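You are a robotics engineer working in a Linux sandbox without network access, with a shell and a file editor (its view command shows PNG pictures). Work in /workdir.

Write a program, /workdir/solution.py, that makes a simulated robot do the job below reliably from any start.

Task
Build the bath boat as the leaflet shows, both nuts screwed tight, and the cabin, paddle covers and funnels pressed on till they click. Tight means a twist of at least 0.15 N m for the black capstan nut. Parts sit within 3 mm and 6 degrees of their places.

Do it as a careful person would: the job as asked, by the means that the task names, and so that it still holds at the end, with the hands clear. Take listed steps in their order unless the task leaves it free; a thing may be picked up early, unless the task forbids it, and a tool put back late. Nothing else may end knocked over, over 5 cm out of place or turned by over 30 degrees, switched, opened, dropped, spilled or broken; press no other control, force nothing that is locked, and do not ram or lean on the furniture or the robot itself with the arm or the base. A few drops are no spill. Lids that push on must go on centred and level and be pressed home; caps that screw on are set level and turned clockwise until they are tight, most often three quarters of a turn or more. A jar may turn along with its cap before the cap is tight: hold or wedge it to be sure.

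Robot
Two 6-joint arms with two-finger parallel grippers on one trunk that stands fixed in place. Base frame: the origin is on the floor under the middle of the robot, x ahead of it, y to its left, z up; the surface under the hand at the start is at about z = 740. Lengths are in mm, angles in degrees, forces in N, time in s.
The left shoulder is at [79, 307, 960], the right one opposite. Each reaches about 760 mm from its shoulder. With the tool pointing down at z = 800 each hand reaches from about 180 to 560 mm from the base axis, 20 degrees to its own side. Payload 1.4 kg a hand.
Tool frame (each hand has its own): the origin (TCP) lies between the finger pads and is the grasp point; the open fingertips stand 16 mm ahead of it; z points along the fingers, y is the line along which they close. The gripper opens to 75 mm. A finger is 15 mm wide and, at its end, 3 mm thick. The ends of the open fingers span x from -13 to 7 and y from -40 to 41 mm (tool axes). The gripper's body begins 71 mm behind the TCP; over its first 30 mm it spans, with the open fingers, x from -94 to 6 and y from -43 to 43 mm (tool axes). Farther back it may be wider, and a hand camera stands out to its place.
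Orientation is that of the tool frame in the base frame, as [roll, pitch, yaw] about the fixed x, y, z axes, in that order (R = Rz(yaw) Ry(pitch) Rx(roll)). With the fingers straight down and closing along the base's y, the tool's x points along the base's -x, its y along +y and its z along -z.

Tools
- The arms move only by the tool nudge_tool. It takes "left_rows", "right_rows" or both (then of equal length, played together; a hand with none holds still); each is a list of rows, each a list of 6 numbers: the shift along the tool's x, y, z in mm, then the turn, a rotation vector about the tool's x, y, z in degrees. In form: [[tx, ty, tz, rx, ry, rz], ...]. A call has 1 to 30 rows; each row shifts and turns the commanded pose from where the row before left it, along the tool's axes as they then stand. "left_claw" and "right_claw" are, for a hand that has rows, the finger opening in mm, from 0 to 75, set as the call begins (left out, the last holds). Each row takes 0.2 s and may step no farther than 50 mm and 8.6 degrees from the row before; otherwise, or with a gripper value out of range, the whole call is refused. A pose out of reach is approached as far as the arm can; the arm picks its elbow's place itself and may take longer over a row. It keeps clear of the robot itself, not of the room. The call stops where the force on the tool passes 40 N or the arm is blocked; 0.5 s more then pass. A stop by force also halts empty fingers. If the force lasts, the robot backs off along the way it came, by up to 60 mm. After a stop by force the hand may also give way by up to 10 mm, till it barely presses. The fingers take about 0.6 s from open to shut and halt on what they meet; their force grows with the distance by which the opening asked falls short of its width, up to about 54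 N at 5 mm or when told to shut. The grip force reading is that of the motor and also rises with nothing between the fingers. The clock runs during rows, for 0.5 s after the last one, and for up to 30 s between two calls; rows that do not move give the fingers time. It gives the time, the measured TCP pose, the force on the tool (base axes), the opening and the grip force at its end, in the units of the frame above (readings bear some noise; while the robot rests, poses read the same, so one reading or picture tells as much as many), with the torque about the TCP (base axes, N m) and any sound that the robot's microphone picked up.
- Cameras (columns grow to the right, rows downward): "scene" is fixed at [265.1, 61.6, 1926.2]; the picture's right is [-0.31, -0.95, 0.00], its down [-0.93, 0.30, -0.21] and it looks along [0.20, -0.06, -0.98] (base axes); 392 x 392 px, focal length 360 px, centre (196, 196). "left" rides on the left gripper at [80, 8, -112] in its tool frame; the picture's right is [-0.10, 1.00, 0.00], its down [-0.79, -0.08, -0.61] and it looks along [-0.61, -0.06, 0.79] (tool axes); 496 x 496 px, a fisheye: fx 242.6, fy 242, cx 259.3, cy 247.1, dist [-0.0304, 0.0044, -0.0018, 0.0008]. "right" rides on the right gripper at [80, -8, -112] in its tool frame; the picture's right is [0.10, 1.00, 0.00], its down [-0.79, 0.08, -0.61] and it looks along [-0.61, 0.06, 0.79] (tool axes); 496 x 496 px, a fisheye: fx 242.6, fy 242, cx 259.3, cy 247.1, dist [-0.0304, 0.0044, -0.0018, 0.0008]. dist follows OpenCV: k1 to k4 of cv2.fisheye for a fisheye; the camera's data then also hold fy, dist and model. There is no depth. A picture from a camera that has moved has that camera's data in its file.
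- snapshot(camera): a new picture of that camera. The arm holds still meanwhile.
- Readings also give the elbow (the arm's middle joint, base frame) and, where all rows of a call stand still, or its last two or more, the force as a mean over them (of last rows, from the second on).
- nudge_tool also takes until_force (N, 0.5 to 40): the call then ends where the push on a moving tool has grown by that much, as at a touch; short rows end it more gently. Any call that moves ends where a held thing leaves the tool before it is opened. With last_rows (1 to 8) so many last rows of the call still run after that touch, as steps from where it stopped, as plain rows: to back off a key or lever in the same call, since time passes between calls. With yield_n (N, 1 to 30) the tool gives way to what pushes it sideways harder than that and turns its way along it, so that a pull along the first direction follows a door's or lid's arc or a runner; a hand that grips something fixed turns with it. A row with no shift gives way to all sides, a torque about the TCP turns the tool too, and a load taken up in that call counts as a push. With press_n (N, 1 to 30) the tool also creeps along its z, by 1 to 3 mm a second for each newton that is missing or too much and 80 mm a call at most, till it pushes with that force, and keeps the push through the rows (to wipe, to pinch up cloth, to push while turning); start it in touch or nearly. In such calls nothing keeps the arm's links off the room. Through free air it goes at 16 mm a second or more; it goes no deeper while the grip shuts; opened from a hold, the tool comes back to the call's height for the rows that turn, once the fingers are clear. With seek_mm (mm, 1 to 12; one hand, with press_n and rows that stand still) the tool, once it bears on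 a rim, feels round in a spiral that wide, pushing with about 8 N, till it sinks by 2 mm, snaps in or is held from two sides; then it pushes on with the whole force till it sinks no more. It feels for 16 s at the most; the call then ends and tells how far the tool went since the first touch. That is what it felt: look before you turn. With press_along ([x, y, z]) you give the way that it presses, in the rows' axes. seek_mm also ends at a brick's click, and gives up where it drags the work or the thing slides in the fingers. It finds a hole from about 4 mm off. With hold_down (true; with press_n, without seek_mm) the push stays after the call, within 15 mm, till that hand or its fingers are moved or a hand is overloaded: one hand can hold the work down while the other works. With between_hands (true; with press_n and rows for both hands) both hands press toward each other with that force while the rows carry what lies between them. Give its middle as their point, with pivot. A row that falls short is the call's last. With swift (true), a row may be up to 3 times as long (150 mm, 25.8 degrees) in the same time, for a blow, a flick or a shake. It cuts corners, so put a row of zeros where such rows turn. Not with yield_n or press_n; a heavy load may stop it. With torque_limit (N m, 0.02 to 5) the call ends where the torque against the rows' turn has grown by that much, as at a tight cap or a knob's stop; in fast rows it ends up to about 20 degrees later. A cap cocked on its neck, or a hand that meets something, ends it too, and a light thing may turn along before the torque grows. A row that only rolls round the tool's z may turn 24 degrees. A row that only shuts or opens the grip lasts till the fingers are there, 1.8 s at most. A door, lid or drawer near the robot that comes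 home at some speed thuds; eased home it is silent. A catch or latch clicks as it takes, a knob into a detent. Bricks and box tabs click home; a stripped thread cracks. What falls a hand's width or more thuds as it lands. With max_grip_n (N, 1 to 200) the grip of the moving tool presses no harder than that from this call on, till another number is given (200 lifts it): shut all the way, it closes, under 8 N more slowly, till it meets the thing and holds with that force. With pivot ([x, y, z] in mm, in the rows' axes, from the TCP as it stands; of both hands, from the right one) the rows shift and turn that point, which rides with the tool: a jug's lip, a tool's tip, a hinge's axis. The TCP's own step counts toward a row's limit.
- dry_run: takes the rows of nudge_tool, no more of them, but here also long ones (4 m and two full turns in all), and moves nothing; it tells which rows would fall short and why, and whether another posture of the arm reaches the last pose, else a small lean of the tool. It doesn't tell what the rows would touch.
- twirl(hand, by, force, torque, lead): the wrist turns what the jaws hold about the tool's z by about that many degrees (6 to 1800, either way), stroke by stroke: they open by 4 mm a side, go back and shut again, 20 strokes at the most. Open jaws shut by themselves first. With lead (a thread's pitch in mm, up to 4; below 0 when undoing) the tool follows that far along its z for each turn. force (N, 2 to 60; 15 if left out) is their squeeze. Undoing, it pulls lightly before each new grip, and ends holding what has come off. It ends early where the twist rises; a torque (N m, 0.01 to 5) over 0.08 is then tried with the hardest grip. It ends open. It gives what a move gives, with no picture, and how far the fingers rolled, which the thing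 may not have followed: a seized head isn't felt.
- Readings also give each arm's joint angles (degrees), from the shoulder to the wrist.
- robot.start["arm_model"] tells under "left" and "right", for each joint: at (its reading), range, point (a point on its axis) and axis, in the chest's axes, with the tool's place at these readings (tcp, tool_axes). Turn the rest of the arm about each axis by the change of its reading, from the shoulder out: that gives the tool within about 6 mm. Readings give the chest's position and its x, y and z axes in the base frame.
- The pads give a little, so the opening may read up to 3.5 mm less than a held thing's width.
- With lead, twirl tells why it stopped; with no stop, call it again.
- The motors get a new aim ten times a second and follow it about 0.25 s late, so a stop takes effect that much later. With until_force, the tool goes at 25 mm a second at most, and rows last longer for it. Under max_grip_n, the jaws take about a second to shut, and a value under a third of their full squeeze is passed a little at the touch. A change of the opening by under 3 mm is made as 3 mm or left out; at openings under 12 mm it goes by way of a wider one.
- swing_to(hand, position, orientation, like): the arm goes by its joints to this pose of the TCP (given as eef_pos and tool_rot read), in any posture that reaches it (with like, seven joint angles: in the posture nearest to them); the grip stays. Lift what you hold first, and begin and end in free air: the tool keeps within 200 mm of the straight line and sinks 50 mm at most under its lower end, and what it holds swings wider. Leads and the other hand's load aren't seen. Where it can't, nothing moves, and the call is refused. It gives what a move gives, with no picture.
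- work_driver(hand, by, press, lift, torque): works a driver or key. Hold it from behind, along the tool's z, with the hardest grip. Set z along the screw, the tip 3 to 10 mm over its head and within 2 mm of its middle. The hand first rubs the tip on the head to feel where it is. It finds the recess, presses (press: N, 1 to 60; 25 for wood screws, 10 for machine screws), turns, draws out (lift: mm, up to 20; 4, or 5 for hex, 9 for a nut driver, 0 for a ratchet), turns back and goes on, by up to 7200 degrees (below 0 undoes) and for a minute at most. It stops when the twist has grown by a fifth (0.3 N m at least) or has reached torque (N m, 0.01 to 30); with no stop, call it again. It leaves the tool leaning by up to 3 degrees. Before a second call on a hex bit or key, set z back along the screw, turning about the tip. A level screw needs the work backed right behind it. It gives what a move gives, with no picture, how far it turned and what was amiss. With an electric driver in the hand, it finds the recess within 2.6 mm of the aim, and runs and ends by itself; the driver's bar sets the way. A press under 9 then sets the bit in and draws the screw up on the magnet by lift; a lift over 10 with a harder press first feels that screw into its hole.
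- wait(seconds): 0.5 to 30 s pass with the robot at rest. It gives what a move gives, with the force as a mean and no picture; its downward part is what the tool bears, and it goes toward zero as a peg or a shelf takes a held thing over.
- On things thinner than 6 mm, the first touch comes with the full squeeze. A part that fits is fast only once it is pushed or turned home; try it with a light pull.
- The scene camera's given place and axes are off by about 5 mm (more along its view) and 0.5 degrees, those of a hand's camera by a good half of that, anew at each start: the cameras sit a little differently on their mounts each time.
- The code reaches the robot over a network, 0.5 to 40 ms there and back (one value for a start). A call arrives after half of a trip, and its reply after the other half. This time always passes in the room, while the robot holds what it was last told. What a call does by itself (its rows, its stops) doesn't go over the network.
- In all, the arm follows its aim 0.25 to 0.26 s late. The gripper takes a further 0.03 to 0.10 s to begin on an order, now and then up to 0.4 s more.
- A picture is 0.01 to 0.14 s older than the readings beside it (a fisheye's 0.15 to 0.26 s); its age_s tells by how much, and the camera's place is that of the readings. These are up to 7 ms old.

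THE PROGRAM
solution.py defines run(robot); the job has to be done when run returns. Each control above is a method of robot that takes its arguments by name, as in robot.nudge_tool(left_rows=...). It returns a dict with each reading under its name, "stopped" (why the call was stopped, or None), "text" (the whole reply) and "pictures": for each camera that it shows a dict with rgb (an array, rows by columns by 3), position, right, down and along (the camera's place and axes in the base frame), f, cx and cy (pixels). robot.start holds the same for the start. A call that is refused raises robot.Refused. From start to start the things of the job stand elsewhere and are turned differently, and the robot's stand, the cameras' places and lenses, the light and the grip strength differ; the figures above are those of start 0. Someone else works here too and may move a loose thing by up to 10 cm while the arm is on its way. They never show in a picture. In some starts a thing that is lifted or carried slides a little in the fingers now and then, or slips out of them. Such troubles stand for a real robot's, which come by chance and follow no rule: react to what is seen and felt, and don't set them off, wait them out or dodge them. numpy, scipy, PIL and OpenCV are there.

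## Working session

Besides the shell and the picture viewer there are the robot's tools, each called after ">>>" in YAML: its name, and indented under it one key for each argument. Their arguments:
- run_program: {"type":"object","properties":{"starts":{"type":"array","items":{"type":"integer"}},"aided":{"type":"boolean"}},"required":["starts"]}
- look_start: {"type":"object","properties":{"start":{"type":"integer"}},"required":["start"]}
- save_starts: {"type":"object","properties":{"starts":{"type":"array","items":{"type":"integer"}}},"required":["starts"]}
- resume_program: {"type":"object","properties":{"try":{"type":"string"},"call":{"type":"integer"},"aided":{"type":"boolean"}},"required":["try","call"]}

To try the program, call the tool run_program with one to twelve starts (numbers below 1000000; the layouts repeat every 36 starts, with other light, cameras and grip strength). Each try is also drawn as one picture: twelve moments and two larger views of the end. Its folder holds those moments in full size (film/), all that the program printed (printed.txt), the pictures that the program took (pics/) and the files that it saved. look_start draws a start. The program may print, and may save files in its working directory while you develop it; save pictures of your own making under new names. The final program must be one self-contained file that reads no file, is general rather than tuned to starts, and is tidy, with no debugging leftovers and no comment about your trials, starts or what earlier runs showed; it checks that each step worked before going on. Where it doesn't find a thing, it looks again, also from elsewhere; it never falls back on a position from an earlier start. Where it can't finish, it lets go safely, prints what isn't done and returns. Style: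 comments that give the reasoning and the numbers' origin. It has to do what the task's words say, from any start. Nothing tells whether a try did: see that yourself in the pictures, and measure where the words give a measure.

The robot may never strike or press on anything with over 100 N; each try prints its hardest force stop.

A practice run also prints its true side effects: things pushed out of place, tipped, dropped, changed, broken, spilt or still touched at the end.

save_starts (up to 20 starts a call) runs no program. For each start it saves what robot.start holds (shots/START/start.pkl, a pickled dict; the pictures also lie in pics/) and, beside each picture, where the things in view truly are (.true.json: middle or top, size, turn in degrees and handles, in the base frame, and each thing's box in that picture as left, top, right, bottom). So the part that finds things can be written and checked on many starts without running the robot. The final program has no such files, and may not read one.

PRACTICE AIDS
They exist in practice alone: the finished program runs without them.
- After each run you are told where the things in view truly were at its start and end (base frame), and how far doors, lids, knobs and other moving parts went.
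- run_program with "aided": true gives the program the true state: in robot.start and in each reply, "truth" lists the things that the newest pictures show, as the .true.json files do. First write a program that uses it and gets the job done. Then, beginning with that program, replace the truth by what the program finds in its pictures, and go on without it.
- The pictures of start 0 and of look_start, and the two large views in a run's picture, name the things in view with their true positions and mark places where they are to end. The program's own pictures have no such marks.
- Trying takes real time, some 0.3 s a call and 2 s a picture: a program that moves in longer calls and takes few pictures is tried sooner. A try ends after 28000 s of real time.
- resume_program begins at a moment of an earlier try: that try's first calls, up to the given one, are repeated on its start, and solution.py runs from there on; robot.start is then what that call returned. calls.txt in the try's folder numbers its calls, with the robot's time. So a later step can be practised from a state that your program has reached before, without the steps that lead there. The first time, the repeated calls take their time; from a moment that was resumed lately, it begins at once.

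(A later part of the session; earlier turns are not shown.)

```bash
cd /workdir && ls && wc -l src/*.py dev/*.py && cat src/a_geometry.py src/b_parts.py
```

```text
dev
pics
runs
shots
solution.py
src
start0
tmp
   272 src/a_geometry.py
   207 src/b_parts.py
   264 src/c_vision.py
   263 src/d_arm.py
   164 src/e_world.py
   168 src/f_search.py
   105 src/g_motion.py
   236 src/h_plan.py
   293 src/i_hands.py
   213 src/j_job.py
    11 dev/an1.py
    35 dev/armfit.py
    38 dev/boot.py
    10 dev/build.py
    23 dev/cal1.py
    13 dev/cal2.py
    13 dev/cal3.py
    35 dev/cal4.py
    12 dev/cal5.py
     9 dev/cal6.py
     8 dev/cal7.py
     9 dev/cal8.py
    45 dev/harness.py
    16 dev/jq.py
    45 dev/kin.py
    17 dev/lay.py
    24 dev/lens.py
   160 dev/lib.py
    23 dev/lk.py
    16 dev/m2.py
    34 dev/m3.py
    50 dev/m4.py
    47 dev/measure.py
    71 dev/shapes_param.py
     8 dev/show.py
    78 dev/spy.py
     9 dev/sub.py
     7 dev/t_a.py
    26 dev/t_b.py
    22 dev/t_body.py
    31 dev/t_c.py
    32 dev/t_col.py
    14 dev/t_d.py
    17 dev/t_e.py
    11 dev/t_ed.py
    17 dev/t_f.py
    15 dev/t_find.py
    23 dev/t_g.py
    11 dev/t_h.py
    12 dev/t_i.py
    12 dev/t_j.py
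    11 dev/t_k.py
     8 dev/t_l.py
    14 dev/t_m.py
    15 dev/t_mount.py
    20 dev/t_n.py
     4 dev/t_o.py
    24 dev/t_obs.py
    15 dev/t_p.py
    48 dev/t_q.py
    27 dev/t_r.py
     8 dev/t_s.py
    25 dev/t_sc.py
    10 dev/t_show.py
     7 dev/t_t.py
     8 dev/t_top.py
    28 dev/t_u.py
    21 dev/t_world.py
    13 dev/tail_body.py
    25 dev/tail_close.py
    20 dev/tail_id.py
    41 dev/tail_nut.py
    42 dev/tail_nut2.py
     4 dev/tail_steps.py
     7 dev/tail_survey.py
    22 dev/tools.py
    26 dev/vis.py
  3787 total
from itertools import product
from types import SimpleNamespace

import cv2
import numpy as np
from scipy.linalg import eigh
from scipy.spatial.transform import Rotation

# ------------------------------------------------------------------ geometry
# Poses are 4 x 4 matrices in mm. A twist is (shift in mm, rotation vector in degrees).

RAD = np.pi / 180
UP = np.array([0.0, 0.0, 1.0])


def unit(v):
    v = np.asarray(v, float)
    return v / (np.linalg.norm(v, axis=-1, keepdims=True) + 1e-12)


def rot(vector):
    return cv2.Rodrigues(np.asarray(vector, float) * RAD)[0]


def about(axis, angle):
    """Rotation matrices about axis 0, 1 or 2 for any array of angles."""
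    R = np.zeros(np.shape(angle) + (3, 3))
    i, j = (axis + 1) % 3, (axis + 2) % 3
    R[..., axis, axis] = 1
    R[..., i, i] = R[..., j, j] = np.cos(np.multiply(angle, RAD))
    R[..., j, i] = np.sin(np.multiply(angle, RAD))
    R[..., i, j] = -R[..., j, i]
    return R


def rotvec(R):
    return Rotation.from_matrix(R[:3, :3]).as_rotvec(degrees=True)


def frame(R=None, p=(0, 0, 0)):
    R = np.eye(3) if R is None else R[..., :3, :3]
    T = np.zeros(np.broadcast_shapes(R.shape[:-2], np.shape(p)[:-1]) + (4, 4))
    T[..., :3, :3], T[..., :3, 3], T[..., 3, 3] = R, p, 1
    return T


def shift(x=0.0, y=0.0, z=0.0):
    return frame(None, (x, y, z))


def turn(x=0.0, y=0.0, z=0.0):
    return frame(rot((x, y, z)))


def inv(T):
    return frame(T[:3, :3].T, -T[:3, :3].T @ T[:3, 3])


def apply(T, points):
    """Points moved by a pose, or by each of a stack of poses."""
    return np.asarray(points, float) @ np.swapaxes(T[..., :3, :3], -1, -2) + (T[:3, 3] if T.ndim == 2 else T[:, None, :3, 3])


def twisted(T, twist):
    """T, shifted and turned about its own origin along the outer frame's axes."""
    return frame(rot(twist[3:]) @ T[:3, :3], T[:3, 3] + twist[:3])


def twist_to(A, B):
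    return np.r_[B[:3, 3] - A[:3, 3], rotvec(B[:3, :3] @ A[:3, :3].T)]


def lever(offset):
    """Maps a body's twist about one point to its twist about the point that lies offset from it."""
    G = np.eye(6)
    G[:3, 3:] = np.cross(np.eye(3), offset).T * RAD
    return G


def both(R):
    """Turns both halves of a twist into other axes."""
    return np.kron(np.eye(2), R[:3, :3])


def raised(T, height):
    return shift(z=height) @ T


def heading(v):
    return np.degrees(np.arctan2(v[1], v[0]))


def wrap(angle):
    return (angle + 180) % 360 - 180


def angle_between(a, b):
    return np.degrees(np.arccos(np.clip(unit(a) @ unit(b), -1, 1)))


def cross(a, b):
    return np.stack([a[..., 1] * b[..., 2] - a[..., 2] * b[..., 1], a[..., 2] * b[..., 0] - a[..., 0] * b[..., 2],
                     a[..., 0] * b[..., 1] - a[..., 1] * b[..., 0]], -1)


# -------------------------------------------------------------------- shapes

(TABLE, BLUE, BROWN, ORANGE, YELLOW, TEAL, GREEN, RED, PURPLE, WHITE, CREAM, STEEL, BLACK, WOOD, PANE,
 STRIPED, HAND, GLARE, SHADED) = range(19)
PALE = (WHITE, CREAM, STEEL)
UNKNOWN = -1


class Shape:
    """A union of convex solids. A hole cuts the solids that were added before it.

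    Besides the solids (for ray casting) it holds points along its sharp edges and
    along the axes of its round parts, from which the outline in a picture follows.
    """

    def __init__(self, spacing=1.0):
        self.spacing = spacing
        self.solids, self.edges, self.tubes, self.corners = [], [], [], []

    def _along(self, a, b):
        n = max(1, int(round(np.linalg.norm(b - a) / self.spacing)))
        return np.c_[a + np.outer((np.arange(n) + 0.5) / n, b - a), np.tile(unit(b - a), (n, 1))]

    def loft(self, low, high, colour, T=np.eye(4)):
        """The convex solid between two polygons with matching corners."""
        low, high = apply(T, low), apply(T, high)
        middle = np.r_[low, high].mean(0)
        n = len(low)
        faces = [low[:3], high[:3]] + [(low[i - 1], low[i], (high[i - 1] + high[i]) / 2) for i in range(n)]
        planes = []
        for a, b, c in faces:
            normal = unit(np.cross(b - a, c - a))
            normal = normal * np.sign(normal @ (a - middle))
            planes.append(np.r_[normal, normal @ a])
        self.solids.append((np.array(planes), None, colour))
        for i in range(n):
            self.edges += [self._along(low[i - 1], low[i]), self._along(high[i - 1], high[i]),
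                           self._along(low[i], high[i])]
        if colour is not None:
            self.corners += [low, high]
        return self

    def prism(self, outline, z0, z1, colour, T=np.eye(4)):
        return self.loft([(x, y, z0) for x, y in outline], [(x, y, z1) for x, y in outline], colour, T)

    def box(self, x0, x1, y0, y1, z0, z1, colour, T=np.eye(4)):
        return self.prism([(x0, y0), (x1, y0), (x1, y1), (x0, y1)], z0, z1, colour, T)

    def cylinder(self, x, y, radius, z0, z1, colour, T=np.eye(4), outlined=True):
        a, b = apply(T, [(x, y, z0), (x, y, z1)])
        axis = unit(b - a)
        self.solids.append((np.array([np.r_[axis, axis @ b], np.r_[-axis, -axis @ a]]), np.r_[a, axis, radius], colour))
        n = max(12, int(round(2 * np.pi * radius / self.spacing)))
        phi = (np.arange(n) + 0.5) * 2 * np.pi / n
        out = np.c_[np.cos(phi), np.sin(phi), 0 * phi] @ T[:3, :3].T
        if outlined:
            self.edges += [np.c_[end + radius * out, np.cross(axis, out)] for end in (a, b)]
        if colour is not None:
            self.corners += [end + radius * out[::max(1, n // 12)] for end in (a, b)]
            if outlined:
                line = self._along(a, b)
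                self.tubes.append(np.c_[line, np.full(len(line), radius)])
        return self

    def torus(self, radius, thickness, z, colour):
        for angle in range(0, 360, 20):
            self.cylinder(radius, 0, thickness - 0.15, -2.6, 2.6, colour, shift(z=z) @ turn(z=angle) @ turn(x=90), False)
        phi = np.linspace(0, 2 * np.pi, 90, endpoint=False)
        self.tubes.append(np.c_[radius * np.cos(phi), radius * np.sin(phi), 0 * phi + z,
                                -np.sin(phi), np.cos(phi), 0 * phi, 0 * phi + thickness])
        return self

    def finish(self, prune=True):
        self.planes = np.vstack([s[0] for s in self.solids])
        self.first = np.cumsum([0] + [len(s[0]) for s in self.solids[:-1]])
        self.round = [i for i, s in enumerate(self.solids) if s[1] is not None]
        self.axes = np.array([self.solids[i][1] for i in self.round]).reshape(-1, 7)
        self.colours = np.array([UNKNOWN if s[2] is None else s[2] for s in self.solids])
        self.holes = np.flatnonzero(self.colours == UNKNOWN)
        self.corners = np.vstack(self.corners)
        self.low, self.high = self.corners.min(0), self.corners.max(0)
        self.middle = (self.low + self.high) / 2
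        self.radius = np.linalg.norm(self.corners - self.middle, axis=1).max()
        self.tubes = np.vstack(self.tubes) if self.tubes else np.zeros((0, 7))
        self.edges = np.vstack(self.edges) if self.edges else np.zeros((0, 6))
        # Probe round each edge: it is real unless the material there is absent, solid or flat.
        tangent = self.edges[:, 3:]
        u = unit(cross(tangent, np.array([[0.31, 0.53, 0.79]])))
        v = cross(tangent, u)
        ring = np.array([self.material(self.edges[:, :3] + 0.2 * (np.cos(a) * u + np.sin(a) * v))
                         for a in np.arange(16) * np.pi / 8])
        filled = (ring != UNKNOWN).sum(0)
        painted = (np.where(ring == UNKNOWN, 99, ring).min(0) != ring.max(0)) & (filled > 0)
        real = (filled > 0) & (filled < 16) & ((filled != 8) | painted)
        self.concave = (filled > 8) & ~painted
        if prune:
            self.edges, self.concave = self.edges[real], self.concave[real]
        self.real = real
        points = np.vstack([self.corners, self.edges[:, :3], self.tubes[:, :3]])
        self.skeleton = points[np.unique(np.rint(points / 12), axis=0, return_index=True)[1]]   # a point in each 12 mm cube
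        return self

    def material(self, points):
        """The colour at each point, UNKNOWN outside."""
        inside = np.maximum.reduceat(points @ self.planes[:, :3].T - self.planes[:, 3], self.first, axis=1) < 0
        for i, (*a, radius) in zip(self.round, self.axes):
            inside[:, i] &= np.linalg.norm(cross(points - a[:3], np.array([a[3:]])), axis=1) < radius
        last = inside.shape[1] - 1 - np.argmax(inside[:, ::-1], axis=1)
        return np.where(inside.any(1), self.colours[last], UNKNOWN)

    def cast(self, origin, rays, up):
        """Distance to the first surface along each unit ray, and the colour there."""
        slope = rays @ self.planes[:, :3].T
        slope[np.abs(slope) < 1e-9] = 1e-9
        t = (self.planes[:, 3] - self.planes[:, :3] @ origin) / slope
        near = np.maximum.reduceat(np.where(slope < 0, t, 0), self.first, axis=1)
        far = np.minimum.reduceat(np.where(slope > 0, t, np.inf), self.first, axis=1)
        if self.round:
            axis = self.axes[:, 3:6]
            offset = origin - self.axes[:, :3]
            offset = offset - axis * (offset * axis).sum(1, keepdims=True)
            a, b = 1 - (rays @ axis.T) ** 2 + 1e-9, rays @ offset.T
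            disc = b * b - a * ((offset ** 2).sum(1) - self.axes[:, 6] ** 2)
            root = np.sqrt(np.maximum(disc, 0))
            near[:, self.round] = np.maximum(near[:, self.round], (-b - root) / a)
            far[:, self.round] = np.where(disc > 0, np.minimum(far[:, self.round], (-b + root) / a), -1)
        hit = near.copy()
        for h in list(self.holes) * (2 if len(self.holes) > 1 else 1):
            part = hit[:, :h]
            np.copyto(part, far[:, h:h + 1], where=(part >= near[:, h:h + 1] - 1e-6) & (part < far[:, h:h + 1]))
        hit[hit >= far] = np.inf
        hit[:, self.holes] = np.inf
        which = hit.argmin(1)
        distance = hit[np.arange(len(rays)), which]
        # Pale paint shows only where it faces up; elsewhere it takes its colour from the table.
        # Any face seen at under 11 degrees mirrors its surroundings instead of showing its own colour.
        face, colour = t == distance[:, None], self.colours[which]
        lit = (face & (np.sign(slope) * (self.planes[:, :3] @ up) < -0.5)).any(1)
        colour = np.where(np.isin(colour, PALE) & ~lit, SHADED, colour)
        colour = np.where((face & (np.abs(slope) < 0.19)).any(1), GLARE, colour)
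        return distance, np.where(np.isfinite(distance), colour, UNKNOWN)

    def outline(self, eye, stride=1):
        """Candidate edge points and tangents as seen from eye: sharp edges and the limbs of round parts."""
        centre, tangent, radius = self.tubes[::stride, :3], self.tubes[::stride, 3:6], self.tubes[::stride, 6:]
        to_eye = eye - centre
        to_eye = to_eye - tangent * (to_eye * tangent).sum(1, keepdims=True)
        lean = np.minimum(radius / (np.linalg.norm(to_eye, axis=1, keepdims=True) + 1e-9), 1)
        to_eye = unit(to_eye)
        side = cross(tangent, to_eye) * np.sqrt(1 - lean ** 2)
        limbs = [centre + radius * (lean * to_eye + sign * side) for sign in (1, -1)]
        return (np.vstack([self.edges[::stride, :3]] + limbs), np.vstack([self.edges[::stride, 3:], tangent, tangent]),
                np.r_[self.concave[::stride], np.zeros(2 * len(centre), bool)])


def cast_scene(bodies, rays, up=UP):
    """Ray casting from the camera's origin into bodies, a list of (shape, pose in the camera's frame)."""
    distance, colour, owner = np.full(len(rays), np.inf), np.full(len(rays), UNKNOWN), np.full(len(rays), -1)
    for k, (shape, T) in enumerate(bodies):
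        middle = apply(T, shape.middle)
        close = np.flatnonzero(middle @ middle - np.maximum(rays @ middle, 0) ** 2 < (shape.radius + 1) ** 2)
        if len(close):
            d, c = shape.cast(-T[:3, :3].T @ T[:3, 3], rays[close] @ T[:3, :3], up @ T[:3, :3])
            nearer = d < distance[close]
            i = close[nearer]
            distance[i], colour[i], owner[i] = d[nearer], c[nearer], k
    return distance, colour, owner
from a_geometry import *

# --------------------------------------------------------------------- parts
# All dimensions were measured in close-up pictures. Each part has its origin in the middle of
# its underside (the wheels: on their axle), with x towards the bow and z up as in the finished boat.

PLAN = [(-150, 37), (85, 37), (115, 28), (137.4, 13.8), (150, 0), (137.4, -13.8), (115, -28), (85, -37), (-150, -37)]
INSIDE = [(-146, 33), (84.4, 33), (113.3, 24.3), (134.8, 10.7), (144.6, 0), (134.8, -10.7), (113.3, -24.3), (84.4, -33),
          (-146, -33)]
RIM, DECK, CABIN, ROOF = 39.7, 5.8, 34.0, 5.0   # heights
POSTS, PEGS = (-86.0, 74.0), (-30.0, -2.0)      # x of the hull's threaded posts and of the cabin's pegs
SOCKET = (84.2, 25.0)                           # where the mast stands on the wooden holder

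# A finger's sections: z, x of its back and of its front, thickness.
FINGER = ((16, -5.9, 6.3, 2.7), (-11, -25.9, 6.6, 7.3), (-45.8, -46, 6.7, 21.5), (-57, -65, 9.5, 22.4))


def hull_shape():
    s = Shape(1.5).prism(PLAN, 0, RIM, BLUE).box(-184, -150, -6.6, 6.6, 26, RIM, BLUE).prism(INSIDE, 3.8, RIM, None)
    s.box(-178.3, -153.7, -2.7, 2.7, 26, RIM, None)
    s.box(-13.8, -6.2, 33, 37, 27.7, RIM, None).box(-13.8, -6.2, -37, -33, 27.7, RIM, None)
    s.box(2.7, 59.3, -12.3, 12.3, 3.8, 9.8, BLUE).box(5.2, 56.8, -9.8, 9.8, 3.8, 9.8, None)
    for x in POSTS:
        s.cylinder(x, 0, 6.9, 3.8, 38.9, BLUE).cylinder(x, 0, 3.8, 38.9, 60, BLUE)
    return s.finish()


def deck_shape():
    s = Shape(1.5).prism(PLAN, 0, DECK, BROWN).box(-48.4, 36.4, -15, 15, DECK, 17.6, BROWN)
    s.cylinder(-127, 0, 5.4, DECK, 20.7, BROWN)
    s.cylinder(112, 0, 7.4, DECK, 19.6, BROWN).cylinder(112, 0, 4.1, DECK, 19.6, None)
    for x, y, post in ((-25, 29.5, POSTS[0]), (5, 29.5, POSTS[1])):
        s.cylinder(x, y, 2.9, DECK, 14.2, BROWN).cylinder(x, -y, 2.9, DECK, 14.2, BROWN).cylinder(post, 0, 4.6, 0, DECK, None)
    return s.finish()


def rudder_shape():
    return Shape().box(-11.5, 11.5, -1.4, 1.4, 0, 35.1, YELLOW).box(-13.5, 13.5, -6.4, 6.4, 35.1, 47, YELLOW).finish()


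def wheels_shape():
    s = Shape().cylinder(0, 0, 3, -39, 39, ORANGE, turn(x=90)).cylinder(0, 0, 6.7, -13.8, 13.8, ORANGE, turn(x=90))
    for side in (90, -90):   # the paddles may stand at any angle, so the space they sweep has no set colour
        s.cylinder(0, 0, 23.5, 42.3, 54, GLARE, turn(x=side), False).cylinder(0, 0, 24, 39, 42.3, ORANGE, turn(x=side))
    return s.finish()


def bar_shape():
    return Shape().box(-24.6, 24.6, -8.6, 8.6, 0, 19.5, STEEL).finish()


def nut_shape():
    return Shape().cylinder(0, 0, 13, 0, 19, BLACK).cylinder(0, 0, 4, 0, 19, None).finish()


def cabin_shape():
    s = Shape().box(-47, 47, -19.5, 19.5, 0, CABIN, WHITE).box(-43.7, 43.7, -16.2, 16.2, 0, CABIN - 3, None)
    for x in PEGS:
        s.cylinder(x, 0, 3.8, CABIN, 53, WHITE)
    for x in range(-34, 35, 17):
        for side in (90, -90):
            s.cylinder(0, 0, 3.7, 19.5, 19.8, PANE, shift(x, 0, 23) @ turn(x=side))
    return s.finish()


def cover_shape(colour):
    arch = [(-31, 0), (-25.7, 11), (-11.9, 18.1), (11.9, 18.1), (25.7, 11), (31, 0)]
    return Shape().box(-28, 28, 3.6, 18.3, 0, 16.5, colour).prism(arch, 18.25, -3.6, colour, turn(x=90)).finish()


def roof_shape():
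    s = Shape().box(-53, 53, -24, 24, 0, ROOF, TEAL).box(21.9, 42.1, -10.1, 10.1, ROOF, 15.7, TEAL)
    for x in PEGS:
        s.cylinder(x - 1, 0, 4.6, 0, ROOF, None)
    return s.finish()


def funnel_shape():
    return Shape().cylinder(0, 0, 10.5, 0, 32.3, YELLOW).cylinder(0, 0, 10.5, 32.3, 42, BLACK).cylinder(0, 0, 4.6, 0, 20, None).finish()


def wheelhouse_shape():
    s = Shape().box(-14, 14, -14, 14, 0, 25.5, CREAM).box(-15.5, 15.5, -15.5, 15.5, 25.5, 28, CREAM)
    for angle in range(0, 360, 90):
        s.box(14, 14.3, -9, 9, 12.2, 21.1, PANE, turn(z=angle))
    return s.finish()


def ring_shape():
    return Shape().torus(12.4, 5.1, 5.1, STRIPED).finish()


def mast_shape():
    s = Shape().cylinder(0, 0, 3.5, 0, 72, WHITE).cylinder(0, 0, 8, 45.7, 57, PURPLE)
    return s.cylinder(0, 0, 4.5, 72, 79, YELLOW, outlined=False).finish()


def holder_shape():
    """The wooden stand of the wheels and the mast, with its origin on the table under the wheels."""
    s = Shape(1.5).box(-38, 113, -41, 41, 0, 8, WOOD).box(68, 98, -26, -15, 8, 26, WOOD)
    for y in (-25, 25):
        s.box(-10, 10, y - 3, y + 3, 8, 40, WOOD).box(-4, 4, y - 3, y + 3, 31, 40, None)
    return s.cylinder(*SOCKET, 7.3, 8, 22, WOOD).cylinder(*SOCKET, 4.1, 8, 22, None).finish()


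def hand_shapes(opening):
    """The fingers, and the gripper's body as far as it hides things from the camera."""
    fingers = Shape(1.5)
    for side in (1, -1):
        rings = [[(x, side * (opening / 2 + y), z) for x, y in ((back, 0), (front, 0), (front, thick), (back, thick))]
                 for z, back, front, thick in FINGER]
        for low, high in zip(rings, rings[1:]):
            fingers.loft(low, high, HAND)
    return fingers.finish()


HAND_BODY = Shape(20).box(-94, 9, -62, 62, -240, -54, HAND).finish()


def resting(shape, R):
    """The pose in which a shape, turned by R, lies on the plane z = 0 with its middle over the origin."""
    middle = apply(R, shape.middle)
    return shift(-middle[0], -middle[1], -apply(R, shape.corners)[:, 2].min()) @ R


class Thing:
    """A body with a pose: in the base frame, or in the tool's frame while an arm holds it.

    colours: those that give it away in a picture. rests: the ways it can be laid down.
    folds: how often it looks the same in a turn about its own z (0: round). perch: its height on the holder.
    pinches: where the fingers can take it, as (middle, the axis they close along, width, how poor a hold that is).
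    """

    def __init__(self, name, shape, colours=(), pinches=(), rests=(turn(),), folds=1, perch=0.0):
        self.name, self.shape, self.colours, self.pinches, self.folds = name, shape, colours, pinches, folds
        self.rests = [resting(shape, R) for R in rests]
        self.stands = [raised(resting(shape, turn()), perch)] if perch else self.rests   # how it may be found
        self.symmetries = np.array([turn(z=angle) for angle in np.arange(0, 360, 360 / (folds or 36))])
        if name == 'wheels':
            self.symmetries = np.array([turn(y=angle) @ S for angle in range(0, 360, 15) for S in self.symmetries])
        side = np.sort(shape.high - shape.low)
        self.least = 0.04 * side[1] * side[2] if name in ('mast', 'life ring') else 0.15 * side[0] * side[2]
        self.T, self.holder, self.states, self.lost = None, None, None, False

    def pose(self):
        return self.holder.pose() @ self.T if self.holder else self.T

    def middle(self):
        return apply(self.pose(), self.shape.middle)


def kit():
    X, Y, Z = 0, 1, 2
    on_side = (turn(), turn(x=90), turn(x=-90))
    nut = nut_shape(), [BLACK], [((0, 0, 13), X, 26, 0)]
    funnel = funnel_shape(), [YELLOW], [((0, 0, 31), X, 21.2, 0), ((0, 0, 21), Z, 42, 1)], on_side[:2]
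    cover = [((0, 8, 12), X, 56, 0), ((0, 4, 12), X, 56, 0.4), ((0, 0, 11), Y, 36.5, 0.3)]
    return [
        Thing('hull', hull_shape(), [BLUE], [((x, y, 30), Y, 4, 0) for x in (-26, 6) for y in (-35, 35)]),
        Thing('deck', deck_shape(), [BROWN],
              [((-8, 0, 14), Y, 30, 0)] + [((-10, y, 12.8), X, 35.8, 2) for y in (-29.5, 29.5)]),
        Thing('wheels', wheels_shape(), [ORANGE], [((0, 0, 0), X, 12.8, 0)], folds=2, perch=10),
        Thing('rudder', rudder_shape(), [YELLOW], [((0, 1.7, 42.7), X, 27, 0)], [turn(x=82)], 2),
        Thing('cabin', cabin_shape(), [WHITE], [((0, 0, 28), Y, 39, 0), ((-16, 0, 45), X, 35.6, 1)]
              + [((15, y, CABIN / 2), Z, CABIN, 1) for y in (-14, 14)], on_side),
        Thing('green cover', cover_shape(GREEN), [GREEN], cover),
        Thing('red cover', cover_shape(RED), [RED], cover),
        Thing('roof', roof_shape(), [TEAL], [((31.6, 0, 12), axis, 20.2, 0) for axis in (X, Y)]),
        Thing('first nut', *nut, folds=0),
        Thing('second nut', *nut, folds=0),
        Thing('first funnel', *funnel, folds=0),
        Thing('second funnel', *funnel, folds=0),
        Thing('life ring', ring_shape(), [RED], [((0, 0, 5.1), X, 35, 0)], folds=0),
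        Thing('mast', mast_shape(), [PURPLE], [((0, 0, 51.3), X, 16, 0)], [turn(x=85)], 0, perch=8),
        Thing('ballast bar', bar_shape(), [STEEL], [((0, 0, 15), Y, 17.6, 0), ((0, 0, 15), X, 50, 0.5)], folds=2),
        Thing('wheelhouse', wheelhouse_shape(), [CREAM], [((0, 0, 25), X, 31, 0)], folds=4),
        Thing('holder', holder_shape())]


class Slot:
    """Where a part belongs: its pose on the part below, and how far it slides down to get there.

    A part that clicks has a spot to press on, right over what it clicks onto.
    """

    def __init__(self, part, base, T, depth, spot=None):
        self.part, self.base, self.T, self.depth, self.spot = part, base, T, depth, spot
        self.thread = 7.5 if 'nut' in part else 0   # the last of the way, which has to be screwed


# The leaflet's steps, in its order.
SLOTS = (
    Slot('rudder', 'hull', shift(-166, 0, RIM - 34.6), 34.6),
    Slot('wheels', 'hull', shift(-10, 0, 30.8), 10),
    Slot('ballast bar', 'hull', shift(31, 0, 3.8), 6),
    Slot('deck', 'hull', shift(z=RIM), 20.3),
    Slot('first nut', 'hull', shift(POSTS[0], 0, RIM + DECK), 14.5),
    Slot('second nut', 'hull', shift(POSTS[1], 0, RIM + DECK), 14.5),
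    Slot('cabin', 'deck', shift(-6, 0, DECK), 12, (11, 0, CABIN)),
    Slot('green cover', 'deck', shift(-10, -40.4, DECK), 8.7, (0, 10, 16.5)),
    Slot('red cover', 'deck', shift(-10, 40.4, DECK) @ turn(z=180), 8.7, (0, 10, 16.5)),
    Slot('roof', 'cabin', shift(1, 0, CABIN), 19),
    Slot('first funnel', 'cabin', shift(PEGS[0], 0, CABIN + ROOF), 14, (0, 0, 42)),
    Slot('second funnel', 'cabin', shift(PEGS[1], 0, CABIN + ROOF), 14, (0, 0, 42)),
    Slot('wheelhouse', 'roof', shift(32, 0, ROOF), 11),
    Slot('life ring', 'deck', shift(-127, 0, DECK), 13),
    Slot('mast', 'deck', shift(112, 0, DECK), 14))
```

```bash
cd /workdir && cat src/h_plan.py
```

```text
from g_motion import *

# ------------------------------------------------------------------ planning

BACK_OFF = 50.0    # the hand comes and goes along its fingers over this length
REGRASP = 3.0      # the cost of taking a part once more; a lean of 45 degrees costs 1


class Grips:
    """All the ways to hold a thing: the tool's poses in the thing's frame, the pinches, and what each costs."""

    def __init__(self, thing):
        rows, shape = [], thing.shape
        # Where the pinch lies on the pads: how far behind their tips, how far aside, and the cost of that.
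        seats = [(8, 0, 0), (5, 0, 0.3), (2.5, 0, 0.8)]
        if (shape.high - shape.low).min() < 12:   # on a flat thing, leaning fingers only get a corner down to it
            seats += [(2.5, 3.5, 1.2), (2.5, -3.5, 1.2)]
        approach = frame(None, np.outer(np.arange(-1, 30, 2.5), -UP))
        for middle, axis, width, cost in thing.pinches:
            closing, first = np.eye(3)[axis], -np.eye(3)[0 if axis == 2 else 2]
            signs = (1, -1) if thing.folds == 1 or axis == 2 or any(middle[:2]) else (1,)   # symmetry gives the rest
            angles = (0,) if axis == 2 and not thing.folds else range(0, 360, 10)
            for sign, angle, (depth, aside, extra) in product(signs, angles, seats):
                along = rot(angle * closing) @ first
                T = frame(np.c_[np.cross(sign * closing, along), sign * closing, along], middle) @ shift(aside, 0, depth - 16)
                body = np.abs(apply(T, BODY_POINTS) - shape.middle) - (shape.high - shape.low) / 2
                if body.max(1).min() > 10 and (shape.material(fingers_at(T @ approach, width + 2).reshape(-1, 3)) == UNKNOWN).all():
                    rows.append((T, middle, width, cost + extra))
        self.poses, self.middles, self.widths, self.costs = (np.array(column) for column in zip(*rows))


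def hold_costs(arm, relief, T, opening):
    """What it costs to work at each of a stack of tool poses: infinite where it can't be done."""
    cost, opening = np.full(len(T), np.inf), np.minimum(opening + np.zeros(len(T)), 75)
    lean = np.arccos(np.clip(-T[:, 2, 2], -1, 1)) / RAD
    tips = T[:, 2, 3] + 16 * T[:, 2, 2] - 6 * np.abs(T[:, 2, 0]) - (opening / 2 + 3) * np.abs(T[:, 2, 1])
    k = np.flatnonzero((lean < np.where(opening > 0, 55, 63)) & (tips > TABLE_Z + 0.8))
    back = T[k] @ shift(z=-BACK_OFF)
    joints = arm.joints_for(np.stack([T[k], back, raised(T[k], 45)]))
    margin = arm.margin(joints).min(0)
    k, back, margin = k[margin > 3], back[margin > 3], margin[margin > 3]
    free = relief.admits(arm, T[k]) & relief.admits(arm, back)
    k, back, margin = k[free], back[free], margin[free]
    points = np.concatenate([fingers_at(pose, opening[k]) for pose in (T[k], (T[k] + back) / 2, back)], axis=1)
    sight = unit(T[k, :3, :3] @ (arm.mount[:3, 3] - [0, 0, 16]))[:, 2]   # the steeper the view, the better it aims
    cost[k] = ((lean[k] / 45) ** 2 + 2 * np.maximum(1 - margin / 20, 0) ** 2 + 2 * (1 - sight) ** 2
               + 0.6 * (relief.over(points, 6) < 0.8) + np.where(relief.over(points, 2) < 0.8, np.inf, 0))
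    cost[k] += 0.7 * (relief.over(apply(T[k], np.linspace((18, 0, 0), arm.mount[:3, 3], 20)), 6) < 0)   # the view is blocked
    # Within 200 mm of the trunk the robot often refuses a pose.
    cost[k] += (np.maximum(210 - np.minimum(apply(back, BODY_POINTS)[..., 0].min(1), T[k, 0, 3] - 20), 0) / 30) ** 2
    for F in arm.failed:   # within 40 mm and 25 degrees
        cost += 2 * ((np.linalg.norm(T[:, :3, 3] - F[:3, 3], axis=1) < 40) & ((T[:, :3, :3] * F[:3, :3]).sum((1, 2)) > 2.81))
    return cost


def stop_costs(arm, relief, thing, grips, poses, play=14):
    """For each pose of a thing and each grip: the cost at the best of the poses that look the same, and which that is."""
    T = (poses[:, None] @ thing.symmetries)[:, :, None] @ grips.poses
    opening = np.broadcast_to(grips.widths + play, T.shape[:3]).ravel()
    cost = hold_costs(arm, relief, T.reshape(-1, 4, 4), opening).reshape(T.shape[:3])
    return cost.min(1), cost.argmin(1)


class Table:
    """What is known of the table: the room that the hands may use, and the ground that parts may be laid on."""

    def __init__(self, world, pictures):
        self.world = world
        things = [thing for thing in world.things if thing.T is not None]
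        corners = np.vstack([apply(thing.T, thing.shape.corners) for thing in things])
        # The walls look like the table, so they aren't seen. No part lies nearer to one than 95 mm.
        self.room = grown(convex_region(np.vstack([corners] + [arm.shoulder for arm in world.arms])), 80) > 0
        i, j = np.mgrid[2:GRID[0]:4, 2:GRID[1]:4]
        points = np.stack([CORNER[0] + CELL * i, CORNER[1] + CELL * j, 0 * i + TABLE_Z], -1).reshape(-1, 3)
        votes, count = np.zeros((2, len(points)))
        for picture in pictures:
            P = apply(inv(picture.T), points)
            pixels, distance = picture.project(P), np.linalg.norm(P, axis=1)
            k = np.flatnonzero(picture.shows(pixels) & (distance < 600))
            k = k[~np.isfinite(cast_scene(world.bodies(picture), unit(P[k]))[0])]
            lit = picture.sample(pixels[k], picture.raw).mean(-1) > 0.72 * picture.table.mean()   # the floor is darker
            votes[k] += lit * picture.sample(pixels[k], picture.likeness(TABLE)) / distance[k] ** 2
            count[k] += 1 / distance[k] ** 2
        bare, other = (np.kron(x.reshape(i.shape), np.ones((4, 4))) > 0 for x in (votes > 0.5 * count, votes < 0.5 * count))
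        covered = grown((Relief(things, self.room).height > TABLE_Z).astype(np.uint8), 24) > 0
        ground = bare | (convex_region(corners) > 0) & (covered | ~other)
        ground = cv2.morphologyEx(ground.astype(np.uint8), cv2.MORPH_CLOSE, np.ones((13, 13)))
        self.ground = (ground > 0) & (depth_in(self.room) > 40)
        self.reserved = np.zeros(GRID, bool)   # where the boat is to be built

    def relief(self, without=None):
        return Relief([thing for thing in self.world.things
                       if thing.T is not None and not thing.holder and thing is not without], self.room)

    def stages(self, thing, relief):
        """Poses in which a thing can be laid down, at some twenty roomy places within easy reach."""
        space = depth_in(self.ground & ~self.reserved & (relief.height <= TABLE_Z))
        turned = np.array([turn(z=yaw) @ rest for rest in thing.rests for yaw in
                           np.arange(0, 360 if thing.folds or rest[2, 2] < 0.99 else 1, 15 if thing.shape.radius > 100 else 30)])
        outlines = apply(turned, thing.shape.skeleton)[..., :2]
        i, j = np.nonzero(space[::6, ::6] > 20)
        places = CORNER + 6 * CELL * np.c_[i, j]
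        gaps = np.array([space[cells(place + outlines)].min(1) for place in places]).reshape(len(places), len(turned))
        far = np.array([np.linalg.norm(places - arm.shoulder[:2], axis=1) for arm in self.world.arms])
        cost = (np.abs(far.min(0) - 370) + 0.3 * far.max(0)) / 100 - np.minimum(gaps, 45).mean(1) / 15
        chosen, poses = [], []
        for k in np.argsort(cost):
            if gaps[k].max() > 12 and len(chosen) < 22 and (np.linalg.norm(places[chosen] - places[k], axis=1) > 55).all():
                chosen.append(k)
                poses += list(shift(*places[k], TABLE_Z) @ turned[gaps[k] > 12])
        return np.array(poses).reshape(-1, 4, 4)

    def touches(self, arm, spot, most_lean):
        """Poses in which the lowest corner of the shut fingertips touches a spot."""
        lean, side, roll = np.mgrid[-15:most_lean + 1:5, -15:16:5, -105:106:15].reshape(3, -1)
        R = about(2, heading(spot - arm.shoulder)) @ about(1, 180 - lean) @ about(0, side) @ about(2, roll)
        corner = np.clip(-8 * R[:, 2], -1, 1) * [6, 2.7, 16]
        return frame(R, spot - (R * corner[:, None]).sum(-1))

    def tow(self, thing):
        """For a thing that no hand can take: an arm, its touch on the thing's top, and the way to slide it to a better place."""
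        relief, outline = self.relief(without=thing), apply(thing.T, thing.shape.skeleton)
        spot = apply(thing.T, thing.pinches[0][0])
        spot[2] = Relief([thing], self.room).grown[2][cells(spot)]
        space, ground, best = depth_in(relief.height <= TABLE_Z), depth_in(self.ground), (np.inf,)
        for arm in self.world.arms:
            T = self.touches(arm, spot, 60)
            first = hold_costs(arm, self.relief(), raised(T, 6), 0)
            T, first = T[np.argsort(first)[:60]], np.sort(first)[:60]
            for angle, length in product(range(0, 360, 15), (50, 80, 110, 140)):
                way = length * about(2, angle)[:, 0]
                gaps = [space[cells(outline + k * way)].min() for k in np.linspace(0.2, 1, 12)]
                cost = (first + hold_costs(arm, relief, shift(*way) @ raised(T, 6), 0) + 8 * np.mean(np.less(gaps, 5))
                        + abs(np.linalg.norm((spot + way - arm.shoulder)[:2]) - 400) / 25 - min(gaps[-1], 40) / 20
                        + max(20 - ground[cells(spot + way)], 0))
                if cost.min() < best[0]:
                    best = cost.min(), arm, inv(thing.T) @ T[np.argmin(cost)], way
        if np.isinf(best[0]):
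            raise Setback(f'no hand gets at the {thing.name}')
        return best[1:]

    def berth(self, hull, fixed):
        """Where to build the boat, and what lies in the way there.

        The nuts need an upright hand, which reaches about 460 mm from its shoulder; leaning, it reaches 600 with ease.
        """
        others = [thing for thing in self.world.things if thing is not hull and thing.T is not None]
        distances = [depth_in(Relief([thing], self.room).height <= TABLE_Z) for thing in others]
        support = depth_in(self.ground)
        x, y = np.mgrid[-184:151:8, -32:33:8].reshape(2, -1)
        body = np.c_[x, y, 0 * x][(np.abs(y) < np.interp(x, [-151, -150, 85, 150], [9, 37, 37, 2]))]
        envelope = np.vstack([body] + [(x, y, 0) for x in (-40, -25, -10, 5, 20) for y in (-56, -44, 44, 56)])
        x, y, yaw = np.mgrid[370:501:8, -108:109:12, -30:31:6].reshape(3, -1)
        T = frame(about(2, yaw + 90 * np.sign(hull.T[1, 0])), np.c_[x, y, 0 * x + TABLE_Z])
        T = np.concatenate([hull.T[None], T])
        moved = np.arange(len(T)) > 0
        points = apply(T, [(x, 0, 0) for x in (*POSTS, -10, -166, 112)])[..., :2]
        left, right = (np.linalg.norm(points - arm.shoulder[:2], axis=2) for arm in self.world.arms)

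        def excess(value, limit, scale):
            return (np.maximum(value - limit, 0) / scale) ** 2
        cost = (excess(np.minimum(left, right)[:, :2], 405, 22).sum(1) + excess(np.maximum(left, right)[:, 2], 440, 70)
                + excess(right[:, 3:], 560, 50).sum(1) + excess(-points[..., 0].min(1), -330, 25) + 2.0 * moved
                + excess(-points[:, 2, 0], -392, 10) + excess(-points[:, 3, 0], -375, 12)
                + excess(-support[cells(apply(T, body))].min(1), -22, 6) * moved)
        gaps = np.array([distance[cells(apply(T, envelope))].min(1) for distance in distances])
        blocking = gaps < np.where(moved, 20, 10)
        cost += np.array([50 if thing in fixed else 1.5 for thing in others]) @ blocking
        best = np.argmin(cost)
        self.reserved = grown(convex_region(apply(T[best], envelope)), 24) > 0
        return T[best] if best else None, [thing for thing, blocks in zip(others, blocking[:, best]) if blocks and thing not in fixed]


class Route:
    """The cheapest way for a thing to its goal, with either arm, laying it down and taking it anew where that pays.

    Without a goal, any free place on the table will do.
    """

    def __init__(self, table, thing, grips, goal=None):
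        self.thing, self.grips, self.goal = thing, grips, goal
        self.arms, self.relief = table.world.arms, table.relief(without=thing)
        self.stages, self.onward = np.zeros((0, 4, 4)), np.zeros(0)
        # The cost that remains once an arm holds the thing by a grip
        self.remaining = np.array([self.goal_costs(arm, grips)[0] for arm in self.arms])
        if thing.holder or self.first_hold().cost > REGRASP + 1.5:
            self.stages = table.stages(thing, self.relief)
            cost = np.array([self.stage_costs(arm, grips)[0] for arm in self.arms])   # by arm, stage and grip
            for _ in range(3):
                self.onward = (cost + (grips.costs + self.remaining)[:, None]).min((0, 2)) + REGRASP
                self.onward = self.onward if goal is not None else np.zeros(len(self.stages))
                self.remaining = np.minimum(self.remaining, (cost + self.onward[:, None]).min(1, initial=np.inf))

    def goal_costs(self, arm, grips):
        if self.goal is None:
            return np.full((2, len(grips.poses)), np.inf)
        cost, symmetry = stop_costs(arm, self.relief, self.thing, grips, self.goal[None], 8)
        return 1.5 * cost[0] + grips.costs, symmetry[0]

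    def stage_costs(self, arm, grips):
        parts = [stop_costs(arm, self.relief, self.thing, grips, poses) for poses in np.array_split(self.stages, 40)]
        return [np.concatenate(column) for column in zip(*parts)]

    def first_hold(self):
        """The cheapest way to take the thing where it lies.

        At the edge of the reach the hand can't choose its heading, so a small thing may be taken askew.
        """
        thing, best = self.thing, SimpleNamespace(cost=np.inf)
        for skew in (0, 12, -12, 24, -24, 36, -36) if thing.shape.radius < 60 else (0,):
            T = shift(*thing.middle()) @ turn(z=skew) @ shift(*-thing.middle()) @ thing.T
            for arm, remaining in zip(self.arms, self.remaining):
                cost, symmetry = stop_costs(arm, self.relief, thing, self.grips, T[None], 14 + abs(skew) / 3)
                total = cost[0] + self.grips.costs + remaining + (3 + abs(skew) / 8 if skew else 0)
                k = np.argmin(total)
                if total[k] < best.cost:
                    S = thing.symmetries[symmetry[0, k]]
                    best = SimpleNamespace(cost=total[k], arm=arm, pose=S @ self.grips.poses[k], skew=skew,
                                           middle=apply(S, self.grips.middles[k]), width=self.grips.widths[k])
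        return best

    def next_stop(self):
        """For the thing as it is held now: the pose to bring it to, and the symmetry if that is its goal."""
        thing, arm = self.thing, self.thing.holder
        slid = np.abs(twist_to(arm.planned.pose, inv(thing.T))) > [3, 3, 3, 6, 6, 6]   # the plan's margins allow for less
        held = SimpleNamespace(poses=(inv(thing.T) if slid.any() else arm.planned.pose)[None],
                               widths=np.array([arm.planned.width]), costs=np.zeros(1))
        cost, symmetry = self.goal_costs(arm, held)
        if len(self.stages):
            costs, symmetries = self.stage_costs(arm, held)
            k = np.argmin(costs[:, 0] + self.onward)
            if costs[k, 0] + self.onward[k] < cost[0]:
                return self.stages[k] @ thing.symmetries[symmetries[k, 0]], None
        if not np.isfinite(cost[0]):
            raise Setback(f'no way to put down the {thing.name}')
        return self.goal @ thing.symmetries[symmetry[0]], thing.symmetries[symmetry[0]]
```

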